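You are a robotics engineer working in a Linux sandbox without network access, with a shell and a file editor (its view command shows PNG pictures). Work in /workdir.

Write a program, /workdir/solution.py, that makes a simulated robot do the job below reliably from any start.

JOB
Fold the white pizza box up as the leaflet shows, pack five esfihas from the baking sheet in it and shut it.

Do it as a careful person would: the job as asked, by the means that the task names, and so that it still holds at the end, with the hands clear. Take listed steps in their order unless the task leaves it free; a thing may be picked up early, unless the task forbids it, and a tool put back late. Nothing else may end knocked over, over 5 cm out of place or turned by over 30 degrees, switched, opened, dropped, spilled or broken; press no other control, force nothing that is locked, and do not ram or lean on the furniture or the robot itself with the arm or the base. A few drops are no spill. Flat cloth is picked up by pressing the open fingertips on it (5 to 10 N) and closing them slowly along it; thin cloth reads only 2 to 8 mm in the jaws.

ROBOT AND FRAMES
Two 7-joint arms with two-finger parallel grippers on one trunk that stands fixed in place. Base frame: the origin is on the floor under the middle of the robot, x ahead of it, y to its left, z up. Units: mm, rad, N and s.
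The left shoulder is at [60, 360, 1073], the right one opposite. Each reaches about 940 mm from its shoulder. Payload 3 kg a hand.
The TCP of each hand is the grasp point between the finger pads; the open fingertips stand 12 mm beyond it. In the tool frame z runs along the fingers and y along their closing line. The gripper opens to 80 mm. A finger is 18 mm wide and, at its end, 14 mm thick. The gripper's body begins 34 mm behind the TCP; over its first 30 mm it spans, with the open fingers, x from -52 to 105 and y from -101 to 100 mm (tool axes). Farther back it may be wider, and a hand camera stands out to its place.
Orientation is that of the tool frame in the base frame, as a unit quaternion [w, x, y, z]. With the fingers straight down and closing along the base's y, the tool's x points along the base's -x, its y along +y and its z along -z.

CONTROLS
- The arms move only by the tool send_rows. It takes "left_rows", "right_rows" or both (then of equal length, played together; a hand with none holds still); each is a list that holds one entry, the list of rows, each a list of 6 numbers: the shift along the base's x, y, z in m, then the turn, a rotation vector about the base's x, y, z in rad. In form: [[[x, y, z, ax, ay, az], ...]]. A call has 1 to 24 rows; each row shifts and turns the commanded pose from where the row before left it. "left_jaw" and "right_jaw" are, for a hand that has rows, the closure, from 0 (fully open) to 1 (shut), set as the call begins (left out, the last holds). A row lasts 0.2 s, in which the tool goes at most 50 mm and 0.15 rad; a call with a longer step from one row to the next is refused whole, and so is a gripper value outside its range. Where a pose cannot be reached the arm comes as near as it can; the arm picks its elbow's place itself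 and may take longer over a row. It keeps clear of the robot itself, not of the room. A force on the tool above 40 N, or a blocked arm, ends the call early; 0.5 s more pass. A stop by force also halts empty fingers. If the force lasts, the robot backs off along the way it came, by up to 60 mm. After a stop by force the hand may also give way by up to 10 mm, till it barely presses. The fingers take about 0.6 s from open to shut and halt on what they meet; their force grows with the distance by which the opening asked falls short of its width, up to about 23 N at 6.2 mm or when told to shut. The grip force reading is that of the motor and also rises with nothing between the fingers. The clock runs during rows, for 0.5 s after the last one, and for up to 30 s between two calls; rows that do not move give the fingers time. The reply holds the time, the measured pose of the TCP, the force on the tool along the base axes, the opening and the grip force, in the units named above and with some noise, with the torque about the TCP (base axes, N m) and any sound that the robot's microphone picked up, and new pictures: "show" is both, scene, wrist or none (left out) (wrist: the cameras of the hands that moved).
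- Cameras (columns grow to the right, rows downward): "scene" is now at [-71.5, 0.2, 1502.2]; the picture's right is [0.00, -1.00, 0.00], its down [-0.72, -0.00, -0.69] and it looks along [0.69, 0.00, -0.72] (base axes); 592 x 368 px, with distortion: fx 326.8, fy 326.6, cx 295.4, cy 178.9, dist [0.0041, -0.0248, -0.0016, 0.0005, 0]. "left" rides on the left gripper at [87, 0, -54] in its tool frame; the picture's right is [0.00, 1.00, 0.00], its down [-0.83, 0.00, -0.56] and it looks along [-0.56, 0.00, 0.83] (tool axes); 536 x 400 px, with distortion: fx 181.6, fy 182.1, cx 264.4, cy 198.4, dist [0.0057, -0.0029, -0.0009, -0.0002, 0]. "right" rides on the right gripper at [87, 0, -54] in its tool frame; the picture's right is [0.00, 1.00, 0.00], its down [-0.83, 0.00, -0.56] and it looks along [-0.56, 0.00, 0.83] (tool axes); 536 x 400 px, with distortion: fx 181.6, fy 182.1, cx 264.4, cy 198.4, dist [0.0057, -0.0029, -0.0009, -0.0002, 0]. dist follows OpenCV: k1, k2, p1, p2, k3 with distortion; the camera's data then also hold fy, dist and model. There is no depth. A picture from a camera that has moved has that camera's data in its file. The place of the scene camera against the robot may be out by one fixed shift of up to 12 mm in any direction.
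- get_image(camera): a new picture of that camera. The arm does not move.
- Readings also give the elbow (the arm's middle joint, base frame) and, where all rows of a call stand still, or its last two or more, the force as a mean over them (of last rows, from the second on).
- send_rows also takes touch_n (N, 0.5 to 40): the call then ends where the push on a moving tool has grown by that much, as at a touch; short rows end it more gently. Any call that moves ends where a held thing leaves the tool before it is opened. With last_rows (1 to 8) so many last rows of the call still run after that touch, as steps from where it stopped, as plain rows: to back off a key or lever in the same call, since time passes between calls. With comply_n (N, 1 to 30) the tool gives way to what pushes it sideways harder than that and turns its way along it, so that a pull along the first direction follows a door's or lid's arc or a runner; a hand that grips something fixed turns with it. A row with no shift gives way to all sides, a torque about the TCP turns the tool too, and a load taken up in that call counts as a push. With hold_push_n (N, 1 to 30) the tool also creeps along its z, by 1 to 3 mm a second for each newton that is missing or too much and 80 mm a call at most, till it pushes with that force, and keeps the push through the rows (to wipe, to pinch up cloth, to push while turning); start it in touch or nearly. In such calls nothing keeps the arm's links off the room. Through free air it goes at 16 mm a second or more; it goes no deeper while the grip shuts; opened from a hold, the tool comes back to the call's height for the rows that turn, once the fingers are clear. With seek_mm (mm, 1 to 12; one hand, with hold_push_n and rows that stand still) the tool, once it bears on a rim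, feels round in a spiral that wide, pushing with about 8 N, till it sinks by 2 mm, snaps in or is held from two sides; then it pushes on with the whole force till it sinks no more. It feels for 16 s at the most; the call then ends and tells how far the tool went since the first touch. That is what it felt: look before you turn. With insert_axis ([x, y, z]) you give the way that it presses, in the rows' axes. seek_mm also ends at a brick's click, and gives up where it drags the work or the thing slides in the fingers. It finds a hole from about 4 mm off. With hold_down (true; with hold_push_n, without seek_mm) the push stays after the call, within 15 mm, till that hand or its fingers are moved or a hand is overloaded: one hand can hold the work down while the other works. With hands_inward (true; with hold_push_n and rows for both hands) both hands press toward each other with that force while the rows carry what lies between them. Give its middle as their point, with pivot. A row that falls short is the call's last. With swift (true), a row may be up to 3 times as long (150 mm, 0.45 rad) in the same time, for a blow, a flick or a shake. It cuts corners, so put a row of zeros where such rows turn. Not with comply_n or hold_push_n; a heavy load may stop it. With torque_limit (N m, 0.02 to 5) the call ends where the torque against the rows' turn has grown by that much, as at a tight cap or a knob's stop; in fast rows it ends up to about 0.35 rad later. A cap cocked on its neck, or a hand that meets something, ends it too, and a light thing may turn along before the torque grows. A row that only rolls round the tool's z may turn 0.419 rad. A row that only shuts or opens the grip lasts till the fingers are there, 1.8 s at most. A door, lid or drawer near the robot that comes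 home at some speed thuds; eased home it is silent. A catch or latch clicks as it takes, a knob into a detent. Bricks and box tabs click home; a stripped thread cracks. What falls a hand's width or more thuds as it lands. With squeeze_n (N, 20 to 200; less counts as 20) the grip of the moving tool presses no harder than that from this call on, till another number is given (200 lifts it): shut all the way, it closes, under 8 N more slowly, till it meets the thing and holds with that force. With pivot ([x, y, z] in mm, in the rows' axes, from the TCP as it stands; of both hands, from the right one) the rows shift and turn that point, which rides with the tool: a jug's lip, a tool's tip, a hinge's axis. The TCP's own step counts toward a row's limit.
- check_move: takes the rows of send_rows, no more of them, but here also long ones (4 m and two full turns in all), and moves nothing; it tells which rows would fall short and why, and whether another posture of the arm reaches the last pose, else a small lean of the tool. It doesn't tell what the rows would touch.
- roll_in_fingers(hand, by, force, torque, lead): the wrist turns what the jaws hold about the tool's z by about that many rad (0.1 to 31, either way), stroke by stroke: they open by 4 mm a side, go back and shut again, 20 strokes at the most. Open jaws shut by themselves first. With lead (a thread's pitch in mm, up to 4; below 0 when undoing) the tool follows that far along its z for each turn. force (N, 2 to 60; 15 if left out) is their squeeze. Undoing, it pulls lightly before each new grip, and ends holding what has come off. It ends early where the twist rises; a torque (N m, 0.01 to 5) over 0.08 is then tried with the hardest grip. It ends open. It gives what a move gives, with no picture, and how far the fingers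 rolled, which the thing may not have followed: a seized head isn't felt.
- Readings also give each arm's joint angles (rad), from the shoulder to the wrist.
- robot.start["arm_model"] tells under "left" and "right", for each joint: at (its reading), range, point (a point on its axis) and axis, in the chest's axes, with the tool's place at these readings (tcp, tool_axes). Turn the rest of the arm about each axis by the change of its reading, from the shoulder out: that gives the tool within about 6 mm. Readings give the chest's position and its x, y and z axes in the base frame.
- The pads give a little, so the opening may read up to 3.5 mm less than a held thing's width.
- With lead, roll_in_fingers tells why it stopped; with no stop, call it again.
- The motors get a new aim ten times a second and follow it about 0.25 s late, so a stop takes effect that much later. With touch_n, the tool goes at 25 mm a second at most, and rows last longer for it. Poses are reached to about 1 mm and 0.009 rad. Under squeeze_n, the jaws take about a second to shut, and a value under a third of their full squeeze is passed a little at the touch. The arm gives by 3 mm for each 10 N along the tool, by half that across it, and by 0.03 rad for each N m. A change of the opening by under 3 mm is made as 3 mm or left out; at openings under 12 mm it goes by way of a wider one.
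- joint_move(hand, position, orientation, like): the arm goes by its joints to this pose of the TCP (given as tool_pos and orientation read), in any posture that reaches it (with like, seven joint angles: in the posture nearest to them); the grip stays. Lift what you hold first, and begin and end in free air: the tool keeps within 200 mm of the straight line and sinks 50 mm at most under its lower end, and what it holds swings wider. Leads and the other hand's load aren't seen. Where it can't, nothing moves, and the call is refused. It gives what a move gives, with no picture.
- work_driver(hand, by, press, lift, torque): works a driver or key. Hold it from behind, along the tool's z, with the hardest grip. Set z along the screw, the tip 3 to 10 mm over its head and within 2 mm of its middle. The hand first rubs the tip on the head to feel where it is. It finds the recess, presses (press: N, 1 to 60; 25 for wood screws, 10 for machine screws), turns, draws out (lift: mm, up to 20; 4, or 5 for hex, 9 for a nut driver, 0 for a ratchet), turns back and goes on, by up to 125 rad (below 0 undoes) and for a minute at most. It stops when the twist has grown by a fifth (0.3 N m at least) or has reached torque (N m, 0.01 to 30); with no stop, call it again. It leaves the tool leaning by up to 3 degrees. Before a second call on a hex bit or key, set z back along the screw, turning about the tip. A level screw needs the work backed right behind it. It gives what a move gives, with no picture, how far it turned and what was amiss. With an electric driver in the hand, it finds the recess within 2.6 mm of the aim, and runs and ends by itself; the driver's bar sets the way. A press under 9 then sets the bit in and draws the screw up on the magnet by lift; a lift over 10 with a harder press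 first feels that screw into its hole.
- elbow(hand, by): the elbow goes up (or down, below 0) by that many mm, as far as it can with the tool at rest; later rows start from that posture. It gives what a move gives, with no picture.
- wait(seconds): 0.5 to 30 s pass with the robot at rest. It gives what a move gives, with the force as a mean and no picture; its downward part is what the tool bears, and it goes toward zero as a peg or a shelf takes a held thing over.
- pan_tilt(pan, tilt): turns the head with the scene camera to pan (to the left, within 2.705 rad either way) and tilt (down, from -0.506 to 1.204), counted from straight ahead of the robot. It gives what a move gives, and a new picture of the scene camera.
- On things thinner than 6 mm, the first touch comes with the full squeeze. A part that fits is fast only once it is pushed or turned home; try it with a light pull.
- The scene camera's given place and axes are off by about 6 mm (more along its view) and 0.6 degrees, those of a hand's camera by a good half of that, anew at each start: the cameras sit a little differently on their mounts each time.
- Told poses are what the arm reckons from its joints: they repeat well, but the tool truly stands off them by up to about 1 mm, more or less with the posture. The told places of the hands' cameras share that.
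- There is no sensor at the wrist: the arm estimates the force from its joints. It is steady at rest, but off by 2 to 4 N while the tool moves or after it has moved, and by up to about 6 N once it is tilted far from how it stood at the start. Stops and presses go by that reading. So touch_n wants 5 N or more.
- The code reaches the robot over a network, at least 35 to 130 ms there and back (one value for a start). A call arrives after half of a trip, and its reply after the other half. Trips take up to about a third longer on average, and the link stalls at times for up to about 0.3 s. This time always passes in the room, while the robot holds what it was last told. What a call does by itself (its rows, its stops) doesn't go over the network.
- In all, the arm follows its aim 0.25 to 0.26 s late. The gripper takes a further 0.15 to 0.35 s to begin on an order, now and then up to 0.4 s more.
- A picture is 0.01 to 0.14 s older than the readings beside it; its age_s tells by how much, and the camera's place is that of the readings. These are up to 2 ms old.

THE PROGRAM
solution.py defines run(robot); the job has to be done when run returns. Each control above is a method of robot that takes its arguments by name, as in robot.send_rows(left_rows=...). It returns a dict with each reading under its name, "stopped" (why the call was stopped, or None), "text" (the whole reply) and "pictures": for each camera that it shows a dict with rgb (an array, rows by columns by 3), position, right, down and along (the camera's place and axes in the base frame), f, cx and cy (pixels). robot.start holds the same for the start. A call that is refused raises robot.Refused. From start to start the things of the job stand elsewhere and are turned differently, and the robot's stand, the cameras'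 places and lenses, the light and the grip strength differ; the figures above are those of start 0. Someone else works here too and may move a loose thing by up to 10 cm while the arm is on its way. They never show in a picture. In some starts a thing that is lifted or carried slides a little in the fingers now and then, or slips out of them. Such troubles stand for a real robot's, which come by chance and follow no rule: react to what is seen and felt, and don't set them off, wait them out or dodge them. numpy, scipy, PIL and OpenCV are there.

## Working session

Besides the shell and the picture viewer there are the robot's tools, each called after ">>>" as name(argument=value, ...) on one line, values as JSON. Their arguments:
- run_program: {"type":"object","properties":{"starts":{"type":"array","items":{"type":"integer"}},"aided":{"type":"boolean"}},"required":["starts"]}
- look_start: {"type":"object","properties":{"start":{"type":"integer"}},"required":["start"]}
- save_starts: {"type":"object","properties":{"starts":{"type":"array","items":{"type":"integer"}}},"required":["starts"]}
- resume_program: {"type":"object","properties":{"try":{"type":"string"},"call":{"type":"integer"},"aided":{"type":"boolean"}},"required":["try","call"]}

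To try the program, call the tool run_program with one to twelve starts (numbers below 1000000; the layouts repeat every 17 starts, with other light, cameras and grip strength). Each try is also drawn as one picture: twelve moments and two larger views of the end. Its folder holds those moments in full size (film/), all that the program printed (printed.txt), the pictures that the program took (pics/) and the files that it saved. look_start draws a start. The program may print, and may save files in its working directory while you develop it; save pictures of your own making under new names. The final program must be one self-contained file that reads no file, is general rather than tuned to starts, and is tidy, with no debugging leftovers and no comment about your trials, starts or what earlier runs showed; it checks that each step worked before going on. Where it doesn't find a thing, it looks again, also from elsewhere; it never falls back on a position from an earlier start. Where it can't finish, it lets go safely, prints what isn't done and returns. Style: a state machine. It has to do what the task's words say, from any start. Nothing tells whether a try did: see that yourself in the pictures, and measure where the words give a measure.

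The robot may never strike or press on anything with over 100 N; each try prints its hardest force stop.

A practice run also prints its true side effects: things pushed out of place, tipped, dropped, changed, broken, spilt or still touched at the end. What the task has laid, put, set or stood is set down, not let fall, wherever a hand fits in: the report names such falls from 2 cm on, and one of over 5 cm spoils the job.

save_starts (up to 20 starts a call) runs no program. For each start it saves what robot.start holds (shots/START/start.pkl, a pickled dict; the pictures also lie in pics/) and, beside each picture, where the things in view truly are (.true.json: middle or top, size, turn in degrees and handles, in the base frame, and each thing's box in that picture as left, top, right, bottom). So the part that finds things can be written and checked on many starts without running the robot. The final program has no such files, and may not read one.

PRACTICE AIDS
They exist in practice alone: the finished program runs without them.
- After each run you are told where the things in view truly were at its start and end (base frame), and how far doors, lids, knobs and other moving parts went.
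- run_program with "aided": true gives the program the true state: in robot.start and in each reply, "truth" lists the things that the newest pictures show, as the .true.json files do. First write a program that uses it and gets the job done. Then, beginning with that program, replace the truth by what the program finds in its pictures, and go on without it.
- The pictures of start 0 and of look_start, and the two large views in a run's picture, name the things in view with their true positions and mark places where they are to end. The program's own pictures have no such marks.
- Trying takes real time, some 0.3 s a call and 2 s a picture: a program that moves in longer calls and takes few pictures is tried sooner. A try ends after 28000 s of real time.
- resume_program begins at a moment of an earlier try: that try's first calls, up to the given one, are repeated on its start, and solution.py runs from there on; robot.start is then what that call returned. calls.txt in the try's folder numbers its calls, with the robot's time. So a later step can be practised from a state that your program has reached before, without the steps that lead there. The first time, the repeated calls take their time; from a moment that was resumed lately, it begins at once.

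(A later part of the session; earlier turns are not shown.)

```bash
cd /workdir && sed -n 1,420p src/e_job.py
```

```text
# ---------------------------------------------------------------------------------------------
# Poses of the hands on the box

SIDE = {RIGHT: 'near', LEFT: 'far'}
AXIS = CARD / 2


def side_grip(box, hand, angle, depth):
    """A hand on its side wall, which stands at that angle; the fingertips `depth` from the crease."""
    sign = SIGN[hand]
    return box.tip((sign * (HALF_X + depth * cosd(angle)), 0, AXIS + depth * sind(angle)),
                   hand_down(90 * sign, sign * (90 - angle)))


def side_finger(box, hand, inward, up):
    """Shut fingers outside their side wall, their inner edge so far in and up from the crease."""
    sign = SIGN[hand]
    return box.tip((sign * (HALF_X + 9 - inward), -35, AXIS + up), hand_down(90 - 90 * sign))


def front_grip(box, height=15):
    """The right hand astride the double front wall."""
    return box.tip((-57, -98.3, height), hand_down(180))


def pitched(box, angle):
    return box.turned((0, -103, 0), X, angle)


def behind(radius, angle):
    """A point at that distance and elevation from the back wall's crease."""
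    return vec(0, HALF_Y + radius * cosd(angle), AXIS + radius * sind(angle))


def backhand(box, point):
    """The open left hand, leaning back, with the back of its front finger at the point."""
    return box.tip(point, hand_down(180, lean_y=48), (0, -FULL_GAP / 2 - FINGER, 12))


def flap_grip(box, lid_angle, angle, back=0):
    """The left hand on the flap, with the lid at one elevation and the flap at another."""
    point = behind(WALL + LID_LENGTH, lid_angle) + (14 + back) * vec(0, cosd(angle), sind(angle))
    return box.tip(point, hand_down(180, lean_y=90 - angle))


def wing_grip(lid, sign, angle, back=0):
    """The left hand on a wing that stands at that angle; `lid` is the frame of the flat blank's lid."""
    out = vec(sign * cosd(angle), 0, sind(angle))
    z_axis, x_axis = -cosd(20) * out - sind(20) * Y, cosd(20) * Y - sind(20) * out
    return lid.tip(vec(sign * LID_HALF, 253, AXIS) + 14 * out - back * z_axis,
                   np.c_[x_axis, np.cross(z_axis, x_axis), z_axis])


def shoehorn(box, y, z, lean):
    """The right hand before the box, the foremost corner of its fingertips at y, the lowest at z."""
    return box.tip((0, y - 6 * cosd(lean) - 3 + 3 * sind(lean), z + 6 * sind(lean) + 3 - 3 * cosd(lean)),
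                   hand_down(270, lean_y=-lean))


def astride_lid(box, lean):
    """The open left hand with one finger behind the back wall and the other on the lid."""
    return box.tip((0, 104, 28), hand_down(180, lean_y=lean), (0, FULL_GAP / 2, 12))


# ---------------------------------------------------------------------------------------------
# The job

ESFIHAS = 5
USUAL_TABLE = 740
BLANK = edge_points([(-138, -151), (-91, -191), (91, -191), (138, -151), (138, 367), (-138, 367)], 10)[0]
TRAY = edge_points([(-115, -135), (115, -135), (115, 110), (-115, 110)], 10)[0]
WALLS = edge_points(rectangle(HALF_X, HALF_Y), 10)[0]
MOUNT_DOUBTS = {(camera, i): size * (6 if i < 3 else 0.6) for i in range(6)
                for camera, size in (('scene', 1), (LEFT, 0.55), (RIGHT, 0.55))}
LOCKED = {'front wall': 89, 'wall top': 81, 'inner wall': 99, 'near side': 88, 'far side': 88,
          'near front ear': 90, 'far front ear': 90}
TRIES = 4
# For each state: what is still to do there, and the creases that it may have left half bent.
STEPS = {
    'survey': ('finding the things', ()),
    'overhang': ('the sides', ()),
    'calibrate': ('the sides', ()),
    'near_side': ('the sides', ('near side',)),
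    'far_side': ('the far side', ('near side', 'far side')),
    'far_ears': ('the ears', ('far side', 'near side', 'far front ear', 'far back ear')),
    'near_ears': ('the near ears', ('far side', 'near side', 'near front ear', 'near back ear')),
    'front_wall': ('the front wall', ('far side', 'front wall')),
    'roll_over': ('the wall top', ('far side', 'front wall', 'wall top', 'inner wall')),
    'lock_tabs': ('the tabs', ('far side', 'front wall', 'wall top', 'inner wall')),
    'back_wall': ('the back wall', ('back wall', 'lid')),
    'wings': ('the wings', ('back wall', 'lid', 'far wing', 'near wing')),
    'flap': ('the flap', ('back wall', 'lid', 'flap')),
    'iron_wings': ('the wings', ('back wall', 'lid', 'far wing', 'near wing')),
    'pack': ('the packing', ()),
    'shut_lid': ('the shutting', ('back wall', 'lid', 'flap')),
}
SPOTS = [(44, 46), (-44, 46), (0, 2), (44, -42), (-44, -42)]


class Job:
    """A state machine: each state does one step, checks it, and returns the next state."""

    def __init__(self, robot):
        self.arms = Arms(robot)
        self.box = {'x': 650, 'y': 200, 'z': USUAL_TABLE, 'yaw': 0, 'pitch': 0, 'roll': 0,
                    **dict.fromkeys(CREASES, 0)}
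        self.table = USUAL_TABLE
        self.edge = self.sheet = self.first_look = None
        self.calibrated, self.locked, self.packed = False, {}, 0
        self.holder, self.pressing, self.rest = None, False, None
        self.setbacks, self.failed = Counter(), None
        self.grip_width = 2 * ESFIHA_RADIUS - 1.5

    def run(self, state='survey'):
        while state != 'done':
            try:
                state = getattr(self, state)()
            except Setback as setback:
                self.failed = self.failed if state == 'regroup' else state
                print(f'{state}: {setback}')
                self.setbacks[self.failed] += 1
                self.back_off()
                if self.setbacks[self.failed] >= TRIES:
                    print(f'Not done: {STEPS[self.failed][0]}, and all that comes after.')
                    return
                state = 'survey' if self.failed == 'survey' else 'regroup'

    # ----- Seeing

    @property
    def frame(self):
        return Frame.level(self.box['x'], self.box['y'], self.table, self.box['yaw'])

    def expect(self, frame=None, angles=None):
        """Notes where the box and its panels ought to be by now."""
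        if frame is not None:
            self.box.update(x=frame.origin[0], y=frame.origin[1], z=frame.origin[2], yaw=frame.yaw,
                            pitch=0, roll=0)
        self.box.update(angles or {})

    def look(self, *creases, doubts=PLACE, reach=130):
        """Finds the box anew, and measures those creases. Tells how far off it was expected."""
        views = self.arms.views(*[hand for hand in SHOULDER if hand != self.holder])
        doubts = {**{name: 6 for name in CREASES if self.box[name] > 3 and name not in self.locked},
                  **doubts}

        def best(*fits):
            return max(fits, key=lambda fit: merit(fit, views))

        box = search_box(self.box, views, 16, 5, doubts)
        if agreement(box, views) < 0.45:
            views += self.arms.views('scene')
        if agreement(box, views) < 0.45 or not self.holder:
            box = best(box, search_box(self.box, views, reach, reach / 4, doubts))
        for name in creases:
            box = scan_crease(box, views, name, np.arange(0, 125, 4))
        if creases:
            box = fit_box(box, views, {**dict.fromkeys(creases, 6), **doubts}, reach=2.5)
        self.views = views
        if agreement(box, views) < 0.33:
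            raise Setback('the box is not seen where it should be')
        before, self.box = self.frame, box
        return np.linalg.norm(self.frame.world(TRAY) - before.world(TRAY), axis=1).max()

    def require(self, name, low, high=125):
        if not low <= self.box[name] <= high:
            raise Setback(f'the {name} stands at {self.box[name]:.0f} degrees')

    def hover(self, hand, point, heading, lean_x=0, lean_y=0):
        """Takes a free hand to, or near, a place over the box from which its camera can look on."""
        with suppress(Shortfall):
            self.arms.travel({hand: self.frame.tip(point, hand_down(heading, lean_x, lean_y))},
                             self.table + point[2], {hand: FULL_GAP})

    def find_esfihas(self, views, box):
        x = self.edge.origin[0]
        return find_esfihas(views, box, self.table + SHEET_FLOOR,
                            np.arange(x - 12, x + 480, 3.0), np.arange(-480, 480, 3.0))

    def map_table(self, views, box):
        """Finds the table's edge and the baking sheet. Tells whether the esfihas were seen."""
        self.edge = find_table_edge(views, box, self.table)
        esfihas = self.find_esfihas(views, box)
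        if len(esfihas) >= 3:
            self.sheet = find_sheet(views, self.table, np.median(esfihas, axis=0))
        return len(esfihas) >= ESFIHAS

    def free_place(self, x, yaw, outline, lowest, start=None):
        """The place at that x, from y = lowest on, to which the box can go without meeting the sheet."""
        def room(frame):
            return beyond(frame.world(outline), self.sheet, SHEET_HALF).min()

        for y in np.arange(lowest, lowest + 200, 5):
            goal = Frame.level(x, y, self.table, yaw + self.edge.yaw)
            way = [start.towards(goal, share) for share in np.linspace(0.1, 1, 10)] if start else []
            if room(goal) >= 18 and all(room(frame) >= min(18, room(start) - 1) for frame in way):
                break
        return goal

    def from_edge(self, distance):
        return self.edge.world((distance, 220 - self.edge.origin[1], 0))[0]

    # ----- Holding

    def take_side(self, hand, y, height):
        """Grips a side wall that has been folded up, and draws it upright."""
        box, sign, upright = self.frame, SIGN[hand], hand_down(90 * SIGN[hand])
        self.arms.travel({hand: box.tip((112 * sign, y, 90), upright)}, self.table + 100, {hand: 52})
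        self.arms.go(hand, box.tip((112 * sign, y, height + 6.5), upright))
        self.arms.go(hand, box.tip((HALF_X * sign, y, height), upright))
        self.close_on(hand, 1.5, 7)

    def close_on(self, hand, thinnest, thickest):
        self.arms.shut(hand)
        self.check_grip(hand, thinnest, thickest)

    def check_grip(self, hand, thinnest=1.5, thickest=7):
        if not thinnest <= self.arms.gap(hand) <= thickest:
            raise Setback(f'the {hand} hand does not hold the card')

    def press(self, hand):
        """The hand presses the box on the table by the wall that it grips, and goes on doing so."""
        self.arms.shift(hand, -3 * Z, step=4)
        self.arms.stay(hand, 6, hold_push_n=20, hold_down=True)
        self.holder, self.pressing = hand, True

    def ease(self):
        """Ends the holding hand's press."""
        if self.pressing:
            self.arms.shift(self.holder, 12 * Z)
            self.arms.sync(self.holder)
            self.pressing = False

    def let_go(self, hand, gap=40):
        if hand == self.holder:
            self.holder, pressing, self.pressing = None, self.pressing, False
            if pressing:
                self.arms.shift(hand, 8 * Z)
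        self.arms.open(hand, gap)
        self.arms.withdraw(hand, 65)

    def back_off(self):
        """Sets down what is held, lets go of it, and draws both hands back."""
        arms = self.arms
        for hand in sorted(SHOULDER, key=lambda hand: hand == self.holder):
            with suppress(Setback):
                if hand == self.holder and self.rest:
                    arms.go(hand, self.rest, step=20, twist=5)
            with suppress(Setback):
                if hand == self.holder or arms.gap(hand) > 1.5:
                    self.let_go(hand, max(40, arms.gap(hand)))
                else:
                    arms.withdraw(hand, 65)
        self.holder, self.pressing, self.rest = None, False, None

    def hold_near(self):
        if self.holder != RIGHT:
            self.take_side(RIGHT, 0, 18)
            self.holder = RIGHT

    def hold_far(self):
        if self.holder != LEFT:
            other = self.holder
            self.take_side(LEFT, 55, 5.5)
            self.press(LEFT)
            if other:
                self.let_go(other)
            self.expect(angles={'far side': 88})

    def hold_front(self):
        if self.holder != RIGHT:
            self.arms.travel({RIGHT: front_grip(self.frame, 75)}, self.table + 90, {RIGHT: 40})
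            self.arms.go(RIGHT, front_grip(self.frame), step=20)
            self.close_on(RIGHT, 6, 12)
            if self.holder:
                self.let_go(self.holder)
            self.holder = RIGHT

    def slide_to(self, goal):
        """Slides the tray there by its front wall, and holds it down."""
        self.hold_front()
        self.ease()
        way = [self.frame.towards(goal, share).shifted(2 * Z) for share in (0, 0.33, 0.66, 1)]
        self.arms.go(RIGHT, *[front_grip(frame) for frame in way], front_grip(goal), step=20)
        self.check_grip(RIGHT, 6, 12)
        self.press(RIGHT)
        self.expect(goal)

    # ----- States

    def regroup(self):
        """After a setback: finds the box and measures its creases, then takes the step up again."""
        shift = 70 * turn(Z, 130 * self.setbacks[self.failed]) @ X
        x, y = np.clip(self.frame.origin[:2], (500, 120), (620, 330)) + shift[:2] * (0.4, 1)
        with suppress(Shortfall):
            self.arms.travel({LEFT: Frame((x, y + 210, self.table + 310), hand_down(180, 10, 12)),
                              RIGHT: Frame((x, y - 220, self.table + 230), hand_down(200, 0, -12))},
                             self.table + 200, dict.fromkeys(SHOULDER, FULL_GAP))
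        self.box.update(z=self.table, pitch=0, roll=0)
        self.look(*STEPS[self.failed][1], reach=200)
        if self.failed in ('near_side', 'far_side'):
            return 'far_side' if self.box['near side'] > 35 else 'overhang'
        return 'roll_over' if self.failed == 'lock_tabs' else self.failed

    def survey(self):
        """Finds the blank, the table's edge and the esfihas."""
        for dx, dy in ((0, 0), (-60, 120), (60, -100)):
            self.arms.travel({hand: Frame((550 + dx, y + dy, self.table + 320), hand_down(180, 12))
                              for hand, y in ((LEFT, 300), (RIGHT, -120))}, self.table + 250,
                             dict.fromkeys(SHOULDER, FULL_GAP))
            views = self.arms.views('scene', LEFT, RIGHT)
            box = search_box(self.box, views[:1], 270, 90, PLACE)
            box = fit_box(box, views, {**PLACE, **MOUNT_DOUBTS}, reach=8)
            if agreement(box, views) > 0.45:
                self.box = box
                if self.map_table(views, box):
                    self.first_look = views, dict(box)
                    return 'overhang'
            self.arms.mounts.clear()
        raise Setback('the blank and the esfihas were not all found')

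    def overhang(self):
        """Drags the blank till its near side juts out over the table's edge."""
        box = self.frame
        goal = self.free_place(self.from_edge(90), 0, BLANK, 220, box)
        off = goal.local(box.origin)
        if (self.calibrated and -14 < off[0] < 7 and -12 < off[1] < 30
                and abs(wrapped(box.yaw - goal.yaw)) < 8):
            return 'near_side'
        spots = {RIGHT: (-45, -75, 0), LEFT: (-35, 230, 0)}
        if np.linalg.norm((box.world(spots[RIGHT]) - SHOULDER[RIGHT])[:2]) > 830:
            spots, goal = {LEFT: (-35, 70, 0)}, Frame(box.towards(goal, 0.6).origin, box.axes)

        def fingertip(hand, frame, z):
            place = Frame(frame.world(spots[hand]), np.eye(3))
            return place.tip(z * Z, hand_down(180, lean_y=20 * SIGN[hand]), (0, FINGER * SIGN[hand], 12))

        self.arms.travel({hand: fingertip(hand, box, 110) for hand in spots}, self.table + 130,
                         dict.fromkeys(spots, 0))
        if self.look() > 25:
            return 'overhang'
        arms, box, first = self.arms, self.frame, next(iter(spots))
        lengths = {hand: np.linalg.norm(goal.world(spot) - box.world(spot))
                   for hand, spot in spots.items()}
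        longest = max(lengths.values())
        arms.move({hand: [fingertip(hand, box, 22)] for hand in spots})
        arms.sync(*spots)
        wanted = {hand: arms.force(hand)[2] + 7 + 7 * lengths[hand] / longest for hand in spots}

        def felt():
            return arms.pose(first).world((0, FINGER * SIGN[first], 12))[2]

        if arms.go(first, fingertip(first, box, -15), step=4, touch_n=6):
            raise Setback('the table was not felt')
        depths = dict.fromkeys(spots, felt() - self.table - 3)
        for _ in range(5):
            arms.move({hand: [fingertip(hand, box, depths[hand])] for hand in spots}, step=6)
            missing = {hand: wanted[hand] - arms.force(hand)[2] for hand in spots}
            if max(map(abs, missing.values())) < 2:
                break
            depths = {hand: depths[hand] - np.clip(missing[hand] / 3, -3, 3) for hand in spots}
        height = felt() - CARD + 0.5
        way = [box.towards(goal, share) for share in np.linspace(0, 1 + min(0.5, 11 / longest), 5)]
        arms.move({hand: [fingertip(hand, frame, depths[hand]) for frame in way[1:]]
                   for hand in spots}, step=7)
        arms.move({hand: [fingertip(hand, way[-1], z) for z in (20, 110)] for hand in spots})
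        self.table = height
        self.expect(Frame.level(*goal.origin[:2], height, goal.yaw))
        return 'calibrate'

    def calibrate(self):
        """Looks at the flat blank from several sides, to learn how the cameras sit on their mounts."""
        views = []
        for swing in (0, 180, 90)[2 * self.calibrated:]:
            box = Frame(self.frame.origin, np.eye(3))
            x = 50 * cosd(swing)
            self.arms.travel({LEFT: box.tip((x, 190, 210), hand_down(180 - swing, 0, 10)),
                              RIGHT: box.tip((x, -110, 190), hand_down(180 + swing, 0, -10))},
                             self.table + 150, dict.fromkeys(SHOULDER, FULL_GAP))
            self.look()
            views += self.views[:2]
        if not self.calibrated:
            views += self.arms.views('scene')
            self.box = fit_box(self.box, views, {**PLACE, **MOUNT_DOUBTS}, reach=6)
            self.views = views
            if agreement(self.box, views) < 0.55:
                raise Setback('the pictures of the blank do not agree')
            self.map_table(*self.first_look)
            self.calibrated = True
        return 'overhang'

    def near_side(self):
        """Step 2, first half: grips the side that juts out and folds it up."""
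        arms = self.arms
        arms.go(RIGHT, side_grip(self.frame, RIGHT, 60, 112), side_grip(self.frame, RIGHT, 35, 67), gap=72)
        arms.sync(RIGHT)
        if self.look() > 8:
            arms.go(RIGHT, side_grip(self.frame, RIGHT, 70, 170))
            return 'overhang'
        arms.go(RIGHT, side_grip(self.frame, RIGHT, 35, 12), step=25)
        self.close_on(RIGHT, 1.5, 7)
        self.holder = RIGHT
        back = self.frame.sub((25, 0, 0))
        for angles in ((50, 80, 108), (80, 55)):
            arms.go(RIGHT, *[side_grip(back.shifted(3 * Z), RIGHT, angle, 17) for angle in angles],
                    step=20, twist=7)
        self.check_grip(RIGHT)
        self.expect(back, {'near side': 55})
        return 'far_side'

    def far_side(self):
        """Step 2, second half: lifts the blank by its near side so that the far one can be gripped."""
        arms = self.arms
        self.hold_near()
        work = self.free_place(max(538, self.from_edge(110)), 45, BLANK, 220)
        if self.box['far side'] > 35:
            return 'far_ears'
        lifted, air = self.frame.shifted(80 * Z), work.shifted(80 * Z)
        self.rest = side_grip(work.shifted(2 * Z), RIGHT, 52, 17)
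```

```bash
cd /workdir && sed -n 420,874p src/e_job.py
```

```text
        self.rest = side_grip(work.shifted(2 * Z), RIGHT, 52, 17)
        arms.travel({LEFT: side_grip(air.sub((50, 0, 0)), LEFT, 75, 130)}, self.table + 220, {LEFT: FULL_GAP})
        arms.go(RIGHT, side_grip(self.frame.shifted(3 * Z), RIGHT, 55, 17),
                side_grip(self.frame.shifted(25 * Z), RIGHT, 44, 17),
                *[side_grip(lifted.towards(air, share), RIGHT, angle, 17)
                  for share, angle in ((0, 38), (0.25, 34), (0.5, 30), (0.75, 30), (1, 30))], step=25)
        self.check_grip(RIGHT)
        self.expect(air, {'near side': 30})
        self.look(doubts={**PLACE, 'z': 10, 'pitch': 4, 'roll': 5, 'back wall': 3})
        held = BOX.frames(self.box)['base']
        arms.go(LEFT, side_grip(held.sub((50, 0, 0)), LEFT, 42, 12))
        arms.go(LEFT, side_grip(held, LEFT, 42, 12), step=25)
        self.close_on(LEFT, 1.5, 7)
        below = self.frame
        for stages in (((60, 50, 32), (30, 65, 35), (3, 80, 38), (3, 100, 38), (3, 120, 38)),
                       ((3, 90, 42), (1, 62, 54))):
            arms.move({LEFT: [side_grip(below.shifted(z * Z), LEFT, far, 15) for z, far, _ in stages],
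                       RIGHT: [side_grip(work.shifted(z * Z), RIGHT, near, 17)
                               for z, _, near in stages]}, step=20, twist=7)
        self.rest = None
        self.let_go(LEFT)
        self.expect(below, {'near side': 54, 'far side': 56, 'back wall': 0})
        self.hover(LEFT, (40, 0, 170), 0)
        self.look('far side')
        self.require('far side', 35)
        return 'far_ears'

    def fold_ear(self, hand, end):
        """Sweeps the back (end = 1) or front (-1) ear of the hand's side in with shut fingers."""
        sign, angle = SIGN[hand], self.box[SIDE[hand] + ' side']
        ear = f'{SIDE[hand]} {"back" if end > 0 else "front"} ear'
        if self.box[ear] > 65:
            return
        crease = self.frame.sub((sign * HALF_X, end * 98.3, AXIS), turn(Y, sign * (90 - np.clip(angle - 4, 59, 70))))

        def finger(swept, off=0, up=0):
            along, normal = vec(-sign * sind(swept), end * cosd(swept), 0), vec(sign * cosd(swept), end * sind(swept), 0)
            width = AXIS + off + 9 * abs(normal[0]) + FINGER * abs(normal[1])
            return crease.tip(33 * along + width * normal + (18 + up) * Z, hand_down(90 - 90 * sign))

        self.arms.travel({hand: finger(0, 12, 9).shifted(50 * Z)}, self.table + 80, {hand: 0})
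        self.arms.go(hand, finger(0, 12, 9))
        self.arms.go(hand, *[finger(swept, 0, 5 * (swept < 40)) for swept in np.linspace(15, 169, 7)], step=15)
        self.arms.go(hand, finger(144), finger(144, 0, 55), step=25)
        self.expect(angles={ear: 85})

    def far_ears(self):
        """Step 3, first half."""
        self.hold_near()
        for end in (1, -1):
            self.fold_ear(LEFT, end)
        self.hover(LEFT, (40, 0, 170), 0)
        self.look('far side', 'far front ear', 'far back ear')
        self.require('far front ear', 65)
        self.require('far back ear', 65)
        return 'near_ears'

    def near_ears(self):
        """Step 3, second half. The near side is first bent further, so that it stands up by itself."""
        arms = self.arms
        self.hold_far()
        self.watch_front()
        self.look('near side')
        box = self.frame

        def finger(angle):
            return side_finger(box, RIGHT, -33 * cosd(angle) - AXIS * sind(angle), 33 * sind(angle) - AXIS * cosd(angle))

        arms.go(RIGHT, side_finger(box, RIGHT, -40, 75), side_finger(box, RIGHT, -40, 22), gap=0)
        arms.sync(RIGHT)
        unloaded = arms.force(RIGHT)[2]
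        arms.go(RIGHT, side_finger(box, RIGHT, -26, 22), side_finger(box, RIGHT, -12, 28),
                *[finger(angle) for angle in (90, 105, 120, 135, 142)], step=10)
        for _ in range(4):
            push = arms.force(RIGHT)[2] - unloaded
            if push > 13:
                break
            arms.shift(RIGHT, -Z * min(3.5, (17 - push) / 2.8))
        arms.go(RIGHT, finger(115), finger(95), side_finger(box, RIGHT, -18, 36),
                side_finger(box, RIGHT, -18, 80), step=20)
        self.expect(angles={'near side': 74})
        for end in (1, -1):
            self.fold_ear(RIGHT, end)
        arms.go(RIGHT, *[side_finger(box, RIGHT, inward, up) for inward, up in
                         ((-32, 80), (-32, 26), (-1, 28), (-25, 28), (-25, 80))], step=20)
        self.watch_front()
        self.look('near side', 'near front ear', 'near back ear')
        self.require('near side', 60)
        self.require('near front ear', 65)
        self.require('near back ear', 65)
        return 'front_wall'

    def front_wall(self):
        """Step 4: lifts the box to get a finger under the front wall's end, and raises that."""
        arms = self.arms
        self.hold_far()
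        box = self.frame

        def finger(y, z, lean):
            return box.tip((-10, y, z), hand_down(180, -10, -lean), (0, -FULL_GAP / 2, 12))

        def under(angle, inset, lean):
            radius = 86.4 - inset
            return finger(-HALF_Y - radius * cosd(angle) - 4 * sind(angle),
                          radius * sind(angle) + AXIS - 4 * cosd(angle), lean)

        arms.travel({RIGHT: finger(-215, 70, 35)}, self.table + 90, {RIGHT: FULL_GAP})
        home = self.rest = arms.pose(LEFT)
        self.ease()
        arms.go(LEFT, home.shifted(42 * Z - 5 * box.axes[:, 0]), step=15)
        self.check_grip(LEFT)
        arms.go(RIGHT, finger(-215, 12, 35), finger(-181, 11, 35), step=25)
        arms.go(LEFT, home.shifted(Z), step=15)
        self.rest = None
        self.press(LEFT)
        arms.go(RIGHT, *[under(angle, 9, 35) for angle in (20, 30, 40)], step=10)
        arms.go(RIGHT, under(55, 12, 30), under(70, 14, 20), under(80, 14, 15), step=15)
        arms.go(RIGHT, under(55, 12, 20), finger(-185, 45, 10), finger(-195, 100, 0), step=25)
        self.expect(angles={'front wall': 38})
        self.watch_front()
        self.look('front wall')
        self.require('front wall', 22)
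        return 'roll_over'

    def roll_over(self):
        """Step 5: one finger rolls the wall's top over while the other keeps the near side upright."""
        arms, gap = self.arms, 45
        self.hold_far()
        box = self.frame

        def sweeping(y, z, tilt, side_x):
            return box.tip((side_x + gap * cosd(tilt) * cosd(20), y, z), hand_down(70) @ turn(X, -tilt), (9, gap / 2, 12))

        def swivelling(heading, tilt, y, z):
            return box.tip((-58, y, z), hand_down(heading) @ turn(X, -tilt), (0, gap / 2, 12))

        arms.travel({RIGHT: sweeping(-200, 100, 20, -113)}, self.table + 110, {RIGHT: gap})
        arms.go(RIGHT, *[sweeping(y, z, tilt, -113) for y, z, tilt in
                         ((-200, 40, 20), (-172, 42, 20), (-155, 54, 25), (-135, 61, 32), (-107, 63, 35))], step=15)
        arms.go(RIGHT, sweeping(-103, 62, 35, -96), step=8)
        for y, z, tilt in ((-91, 62, 35), (-83, 59.5, 33), (-75, 55, 29), (-68, 48.5, 22), (-64, 40.5, 15)):
            arms.go(RIGHT, sweeping(y, z, tilt, -96), step=6)
            if np.linalg.norm(arms.force(RIGHT)) > 30:
                raise Setback('the wall top does not roll over')
        arms.go(RIGHT, *[swivelling(*stage) for stage in
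                         ((70, 4, -72.5, 40), (70, -7, -72.5, 41.5), (105, -7, -72, 41.5),
                          (145, -7, -69, 41.5), (180, -7, -66, 41), (180, 0, -65, 40))], step=8, twist=7)
        return 'lock_tabs'

    def lock_tabs(self):
        """Step 6: pinches the inner wall to the front wall and rocks it till the tabs drop in."""
        arms, box = self.arms, self.frame
        arms.clicks = 0

        def astride(gap, z, tilt):
            return box.tip((-56, -103.5 + gap / 2, z), hand_down(180) @ turn(X, -tilt))

        def height():
            return arms.fingertips(RIGHT)[2] - self.table

        for gap, z, tilt in ((39, 34, 0), (36, 22, -2), (33, 11, -4), (29, 8, -6), (29, 12, -6)):
            arms.go(RIGHT, astride(gap, z, tilt), gap=gap, step=4)
        arms.go(RIGHT, astride(23, 13, -6), gap=0, step=1)
        for _ in range(6):
            arms.go(RIGHT, astride(max(9.4, arms.gap(RIGHT) - 5), height() + 1.5, 6), step=2, twist=3.5)
            gap, z = arms.gap(RIGHT), height()
            arms.go(RIGHT, astride(gap + 2, z, -10), step=2, twist=4.5)
            if gap < 11.5:
                break
        arms.go(RIGHT, astride(13, z - 5, -12), astride(9.4, z - 8, 0), astride(9.4, z - 1, 0), step=2, twist=4.5)
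        self.let_go(RIGHT)
        self.locked = LOCKED
        self.expect(angles=LOCKED)
        self.watch_front()
        self.look('front wall')
        self.require('front wall', 78, 100)
        self.expect(angles=LOCKED)
        return 'back_wall'

    def home_place(self, yaw=0, beyond=0):
        return self.free_place(max(560, self.from_edge(125)) + beyond, yaw, TRAY, 200)

    def hold_at_home(self):
        if self.holder != RIGHT:
            self.hold_front()
            self.watch_lid()
            self.slide_to(self.home_place())
            self.watch_lid()
            self.look('back wall', 'lid')

    def raise_back_wall(self, length):
        """Tips the tray to get a finger under the lid's end, then pushes the back wall past upright."""
        arms, box = self.arms, self.frame
        back, up = vec(0, cosd(42), sind(42)), vec(0, -sind(42), cosd(42))

        def lid_end(tilt, angle):
            return box.local(pitched(box, tilt).world(behind(length, angle)))

        arms.travel({LEFT: backhand(box, lid_end(25, -4) + 40 * back - 25 * up)}, self.table + 200, {LEFT: FULL_GAP})
        self.ease()
        self.rest = front_grip(box)
        arms.go(RIGHT, front_grip(pitched(box, 25)), twist=4.5)
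        arms.go(LEFT, backhand(box, lid_end(25, -4) - 25 * back - 25 * up), step=25)
        stages = ((19, 6), (13, 16), (6, 27), (0, 37))
        arms.move({RIGHT: [front_grip(pitched(box, tilt)) for tilt, _ in stages],
                   LEFT: [backhand(box, lid_end(*stage) - 25 * back) for stage in stages]}, step=20, twist=4.5)
        self.rest = None
        self.press(RIGHT)
        reach = length - 26
        arms.go(LEFT, *[backhand(box, behind(*stage)) for stage in
                        ((reach, 50), (reach, 65), (reach, 80), (reach, 93), (170, 93), (115, 94))], step=30)
        arms.go(LEFT, backhand(box, behind(112, 102)), backhand(box, behind(110, 109)), step=10)
        arms.go(LEFT, *[backhand(box, behind(*stage)) for stage in
                        ((115, 98), (reach, 95), (reach, 80), (reach, 65), (reach, 48), (300, 42))], step=35)
        self.expect(angles={'back wall': 31, 'lid': 9})
        self.watch_lid()
        self.look('back wall', 'lid')
        self.require('back wall', 18, 60)

    def watch_front(self):
        self.hover(RIGHT, (-65, -50, 150), 180, lean_x=-10)

    def watch_lid(self):
        self.hover(LEFT, (20, 190, 300), 180, lean_x=15)

    def back_wall(self):
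        """Step 7."""
        self.hold_at_home()
        if self.box['back wall'] < 18:
            self.raise_back_wall(263)
        return 'wings'

    def wings(self):
        """Step 8: grips each wing from the side and twists it in."""
        arms = self.arms
        for side, sign, place in (('far', 1, self.home_place(30)), ('near', -1, self.home_place(-33, 15))):
            if self.box[side + ' wing'] > 40:
                continue
            self.slide_to(place)
            self.watch_lid()
            self.look('back wall', 'lid')
            lid = BOX.frames(self.box)['lid']
            arms.travel({LEFT: wing_grip(lid, sign, 80, 130)}, self.table + 250, {LEFT: 76})
            arms.go(LEFT, wing_grip(lid, sign, 35, 60))
            arms.go(LEFT, wing_grip(lid, sign, 35), step=25)
            self.close_on(LEFT, 1.5, 7)
            arms.go(LEFT, *[wing_grip(lid, sign, angle) for angle in (60, 85, 105, 119, 95, 66)])
            arms.open(LEFT, 40)
            arms.go(LEFT, wing_grip(lid, sign, 66, 70), wing_grip(lid, sign, 85, 130))
            self.expect(angles={side + ' wing': 59})
            self.watch_lid()
        self.slide_to(self.home_place())
        self.watch_lid()
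        self.look('back wall', 'lid', 'far wing', 'near wing')
        self.require('far wing', 40)
        self.require('near wing', 40)
        return 'flap'

    def flap(self):
        """Step 8: twists the flap in. It has to stay springy, for that keeps the lid shut."""
        if self.box['flap'] > 42:
            return 'iron_wings'
        self.hold_at_home()
        arms, box = self.arms, self.frame
        rise = self.box['back wall'] + 0.82 * self.box['lid']
        arms.travel({LEFT: flap_grip(box, rise, rise, 70)}, self.table + 260, {LEFT: FULL_GAP})
        arms.go(LEFT, flap_grip(box, rise, rise), step=25)
        self.close_on(LEFT, 1.5, 7)
        arms.go(LEFT, *[flap_grip(box, *stage) for stage in
                        ((rise, rise + 30), (45, 110), (40, 135), (35, 155), (48, 112))], step=30)
        self.let_go(LEFT)
        self.expect(angles={'flap': 59})
        self.watch_lid()
        self.look('back wall', 'lid', 'flap')
        self.require('flap', 42, 80)
        return 'iron_wings'

    def iron_wings(self):
        """Step 8: presses the lid on the table with one finger and lays each wing flat with the other."""
        arms = self.arms
        self.hold_at_home()
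        for side, sign in (('far', 1), ('near', -1)):
            if self.box[side + ' wing'] > 80:
                continue
            box, rise = self.frame, self.box['back wall'] + self.box['lid']

            def finger(gap, lean, z, share=0, x=-62):
                crease = box.sub(behind(WALL + 100, rise * share) + vec(sign * LID_HALF, 0, AXIS),
                                 turn(X, 0.4 * rise * share) @ turn(Z, 90 - 90 * sign))
                return crease.tip((x, 0, z), hand_down(180 + 90 * sign, -lean), (0, sign * (gap / 2 + FINGER), 12))

            arms.travel({LEFT: finger(80, 10, 70, 1, -50)}, self.table + 130 + 3 * rise, {LEFT: FULL_GAP})
            arms.go(LEFT, *[finger(80, 10, 8, share, -50) for share in (1, 0.7, 0.35)], finger(80, 10, 3, 0, -50), step=25)
            arms.go(LEFT, finger(70, 10, 3), gap=70, step=8)
            unloaded = arms.force(LEFT)[2]
            arms.go(LEFT, finger(70, 10, -5), step=4)
            z = -5 - np.clip((19 + unloaded - arms.force(LEFT)[2]) / 2.7, -3, 5)
            for gap, lean in ((58, 13), (46, 18), (34, 24), (24, 24), (16, 20)):
                arms.go(LEFT, finger(gap, lean, z), gap=gap, step=20)
            arms.go(LEFT, finger(16, 6, z + 2), twist=6)
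            arms.go(LEFT, finger(16, 6, 10), finger(16, 6, 80), step=20)
            self.expect(angles={side + ' wing': 92, 'back wall': 0, 'lid': 0})
            self.hover(LEFT, (20, 220, 190), 180)
            self.look('back wall', side + ' wing')
            self.require(side + ' wing', 78)
        if self.box['back wall'] < 18:
            self.raise_back_wall(233)
        return 'pack'

    def finger_room(self, middle, heading, others):
        """How far the open fingers about an esfiha stay from others, the sheet's rim and the walls."""
        across = ESFIHA_RADIUS + 5 + np.linspace(0, FINGER, 4)
        fingers = Frame.level(*middle, heading).world(grid_of([-9, 0, 9], np.r_[across, -across], [0]))
        return min(np.abs(beyond(fingers, self.sheet, SHEET_HALF) + 2).min() - 3,
                   np.abs(beyond(fingers, self.frame, (HALF_X, HALF_Y))).min() - 6,
                   *[np.linalg.norm((fingers - other)[:, :2], axis=1).min() - ESFIHA_RADIUS
                     for other in others])

    def grip_heading(self, middle, others):
        """The hand's heading that leaves its fingers room and keeps its body clear of the rest."""
        if beyond(middle, self.frame, (HALF_X, HALF_Y)) < 0:
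            return max(self.frame.yaw + np.arange(195, 346, 15), key=lambda heading: min(
                self.finger_room(middle, heading, others), 12) - abs(heading - 260) / 100)
        far_end = self.sheet.world(edge_points(rectangle(*SHEET_HALF), 10)[0])[:, 0].max()

        def worth(heading):
            body = Frame.level(*middle, heading).world([(-40, 100, 0), (-40, -100, 0), (105, 0, 0)])
            return (min(self.finger_room(middle, heading, others), 8) - abs(heading - 215) / 50
                    - max(body[:, 0].max() - far_end, 0) / 8)

        return max(np.arange(120, 301, 10), key=worth)

    def over(self, middle, heading, height):
        """The right hand with its fingertips about an esfiha there, lifted by that height."""
        return Frame(middle, np.eye(3)).tip((height + 2.5) * Z, hand_down(heading))

    def pick_esfiha(self, middle, others):
        """Grips the esfiha that was seen there, gently. Returns its place and the hand's heading."""
        arms, heading = self.arms, self.grip_heading(middle, others)
        arms.travel({RIGHT: self.over(middle, heading, 75)}, self.table + 90, {RIGHT: FULL_GAP})
        view, = arms.views(RIGHT)
        seen = find_esfihas([view], self.box, middle[2], around(middle[0], 60, 2), around(middle[1], 60, 2))
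        seen = [place for place in seen if np.linalg.norm(place - middle) < 15]
        if not seen:
            raise Setback('the esfiha is no longer where it was')
        middle = centre_esfiha(view, seen[0])
        arms.go(RIGHT, self.over(middle, heading, 45), gap=2 * ESFIHA_RADIUS + 10)
        arms.go(RIGHT, self.over(middle, heading, 0), step=15)
        for _ in range(6):
            arms.stay(RIGHT, 5, gap=self.grip_width)
            if 3 <= arms.squeeze(RIGHT) <= 6.3:
                return middle, heading
            self.grip_width += np.clip((arms.squeeze(RIGHT) - 4.6) / 3.7, -1.1, 1.1)
            arms.stay(RIGHT, 3, gap=self.grip_width + 6)
        self.grip_width = 2 * ESFIHA_RADIUS - 1.5
        raise Setback('the esfiha was not gripped')

    def carry_esfiha(self, middle, heading, spot, others):
        """Carries the gripped esfiha low over the wall and sets it down."""
        arms, turned = self.arms, self.grip_heading(spot, others)
        clear = WALL + 10
        outside = beyond(middle, self.frame, (HALF_X, HALF_Y))
        share = np.clip((outside - 70) / np.linalg.norm(spot - middle), 0, 1)
        way = [self.over(middle, heading, 28)] + [
            self.over(middle + part * (spot - middle), heading + part * (turned - heading), height)
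            for part, height in ((0.7 * share, 28), (share, clear), (0.5 + share / 2, clear), (1, clear))]
        arms.go(RIGHT, *way, step=25)
        if arms.squeeze(RIGHT) < 1.5:
            raise Setback('the esfiha slipped from the fingers')
        arms.go(RIGHT, self.over(spot, turned, 0.5), step=12)
        arms.open(RIGHT, 2 * ESFIHA_RADIUS + 7)
        arms.withdraw(RIGHT, 70)

    def look_in_box(self):
        """The esfihas that lie in the box."""
        self.hover(RIGHT, (-10, -30, 150), 240)
        self.look()
        x, y = self.frame.origin[:2]
        seen = find_esfihas(self.views[1:2], self.box, self.table + CARD, around(x, 150, 2.5), around(y, 150, 2.5))
        return [centre_esfiha(self.views[1], place) for place in seen
                if beyond(place, self.frame, (HALF_X, HALF_Y)) < -15]

    def look_at_sheet(self):
        """The esfihas that lie outside the box."""
        views, middle = [], self.sheet.origin
        for shift in (vec(-10, 0, 0), vec(-60, 110, 50), vec(20, -110, 50)):
            place = vec(np.clip(middle[0], 520, 660), middle[1], self.table + 220) + shift
            self.arms.travel({RIGHT: Frame(place, hand_down(180, 8))}, self.table + 150, {RIGHT: FULL_GAP})
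            views += self.arms.views(RIGHT)
            seen = [place for place in self.find_esfihas(views, self.box)
                    if beyond(place, self.frame, (HALF_X, HALF_Y)) > 15]
            if len(seen) + self.packed >= ESFIHAS:
                break
        return views, seen

    def pack(self):
        """Sets one more esfiha in the box, or finds that all are in it."""
        if self.holder:
            self.slide_to(self.free_place(self.from_edge(108), 0, WALLS, 150))
            self.let_go(RIGHT)
            self.hover(LEFT, (30, 250, 300), 120, lean_y=10)
        inside = self.look_in_box()
        self.packed = len(inside)
        if self.packed >= ESFIHAS:
            return 'shut_lid'
        spots = [self.frame.world((x, y, CARD)) for x, y in SPOTS]
        free = [spot for spot in spots if all(np.linalg.norm(spot - place) > 14 for place in inside)]
        astray = [place for place in inside if all(np.linalg.norm(spot - place) > 14 for spot in spots)]
        if astray:
            middle = astray[0]
            inside = others = [place for place in inside if place is not middle]
            spot = min(free, key=lambda spot: np.linalg.norm(spot - middle))
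        else:
            views, seen = self.look_at_sheet()
            if not seen:
                raise Setback('no more esfihas are to be seen')
            if len(seen) >= 2:
                self.sheet = find_sheet(views, self.table, self.sheet.origin)
            middle = max(seen, key=lambda place: place[1])
            others, spot = [place for place in seen if place is not middle], free[0]
            if beyond(middle, self.sheet, SHEET_HALF) > 0:
                middle[2] = self.table
        self.carry_esfiha(*self.pick_esfiha(middle, others), spot, inside)
        return 'pack'

    def shut_lid(self):
        """Step 9: the left hand brings the lid over, the right one stops the tray and tucks the flap in."""
        arms, box = self.arms, self.frame
        if self.holder:
            self.let_go(self.holder)
        arms.travel({RIGHT: shoehorn(box, -130, 40, 20)}, self.table + 85, {RIGHT: 72})
        arms.go(RIGHT, shoehorn(box, -104, 26, 20), step=15)
        arms.travel({LEFT: backhand(box, behind(290, 36))}, self.table + 260, {LEFT: FULL_GAP})
        arms.go(LEFT, backhand(box, behind(270, 27)))
        arms.go(LEFT, *[backhand(box, behind(*stage)) for stage in
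                        ((207, 27), (207, 50), (207, 65), (207, 80), (207, 93), (170, 93), (115, 94),
                         (112, 102), (110, 108))], step=30)
        arms.go(LEFT, astride_lid(box, 50), astride_lid(box, 41), step=10)
        arms.go(RIGHT, shoehorn(box, -140, 47, 15))
        arms.go(LEFT, astride_lid(box, 23.5), twist=4)
        arms.go(RIGHT, shoehorn(box, -86, 47, 15), step=8)
        for lean, y in ((19, -86), (14, -89)):
            arms.move({LEFT: [astride_lid(box, lean)], RIGHT: [shoehorn(box, y, 47, 15)]}, twist=2.3)
        arms.go(RIGHT, shoehorn(box, -125, 49, 15), step=10)
        arms.go(LEFT, astride_lid(box, 8), twist=2.3)
        arms.shift(LEFT, box.axes @ vec(0, 10, 10), step=5)
        arms.shift(LEFT, box.axes @ vec(0, 60, 130))
        self.expect(angles={'back wall': 90, 'lid': 91, 'flap': 89})
        self.hover(RIGHT, (-40, -170, 120), 250, lean_y=-15)
        self.look('lid')
        return 'done'


def run(robot):
    Job(robot).run()
```

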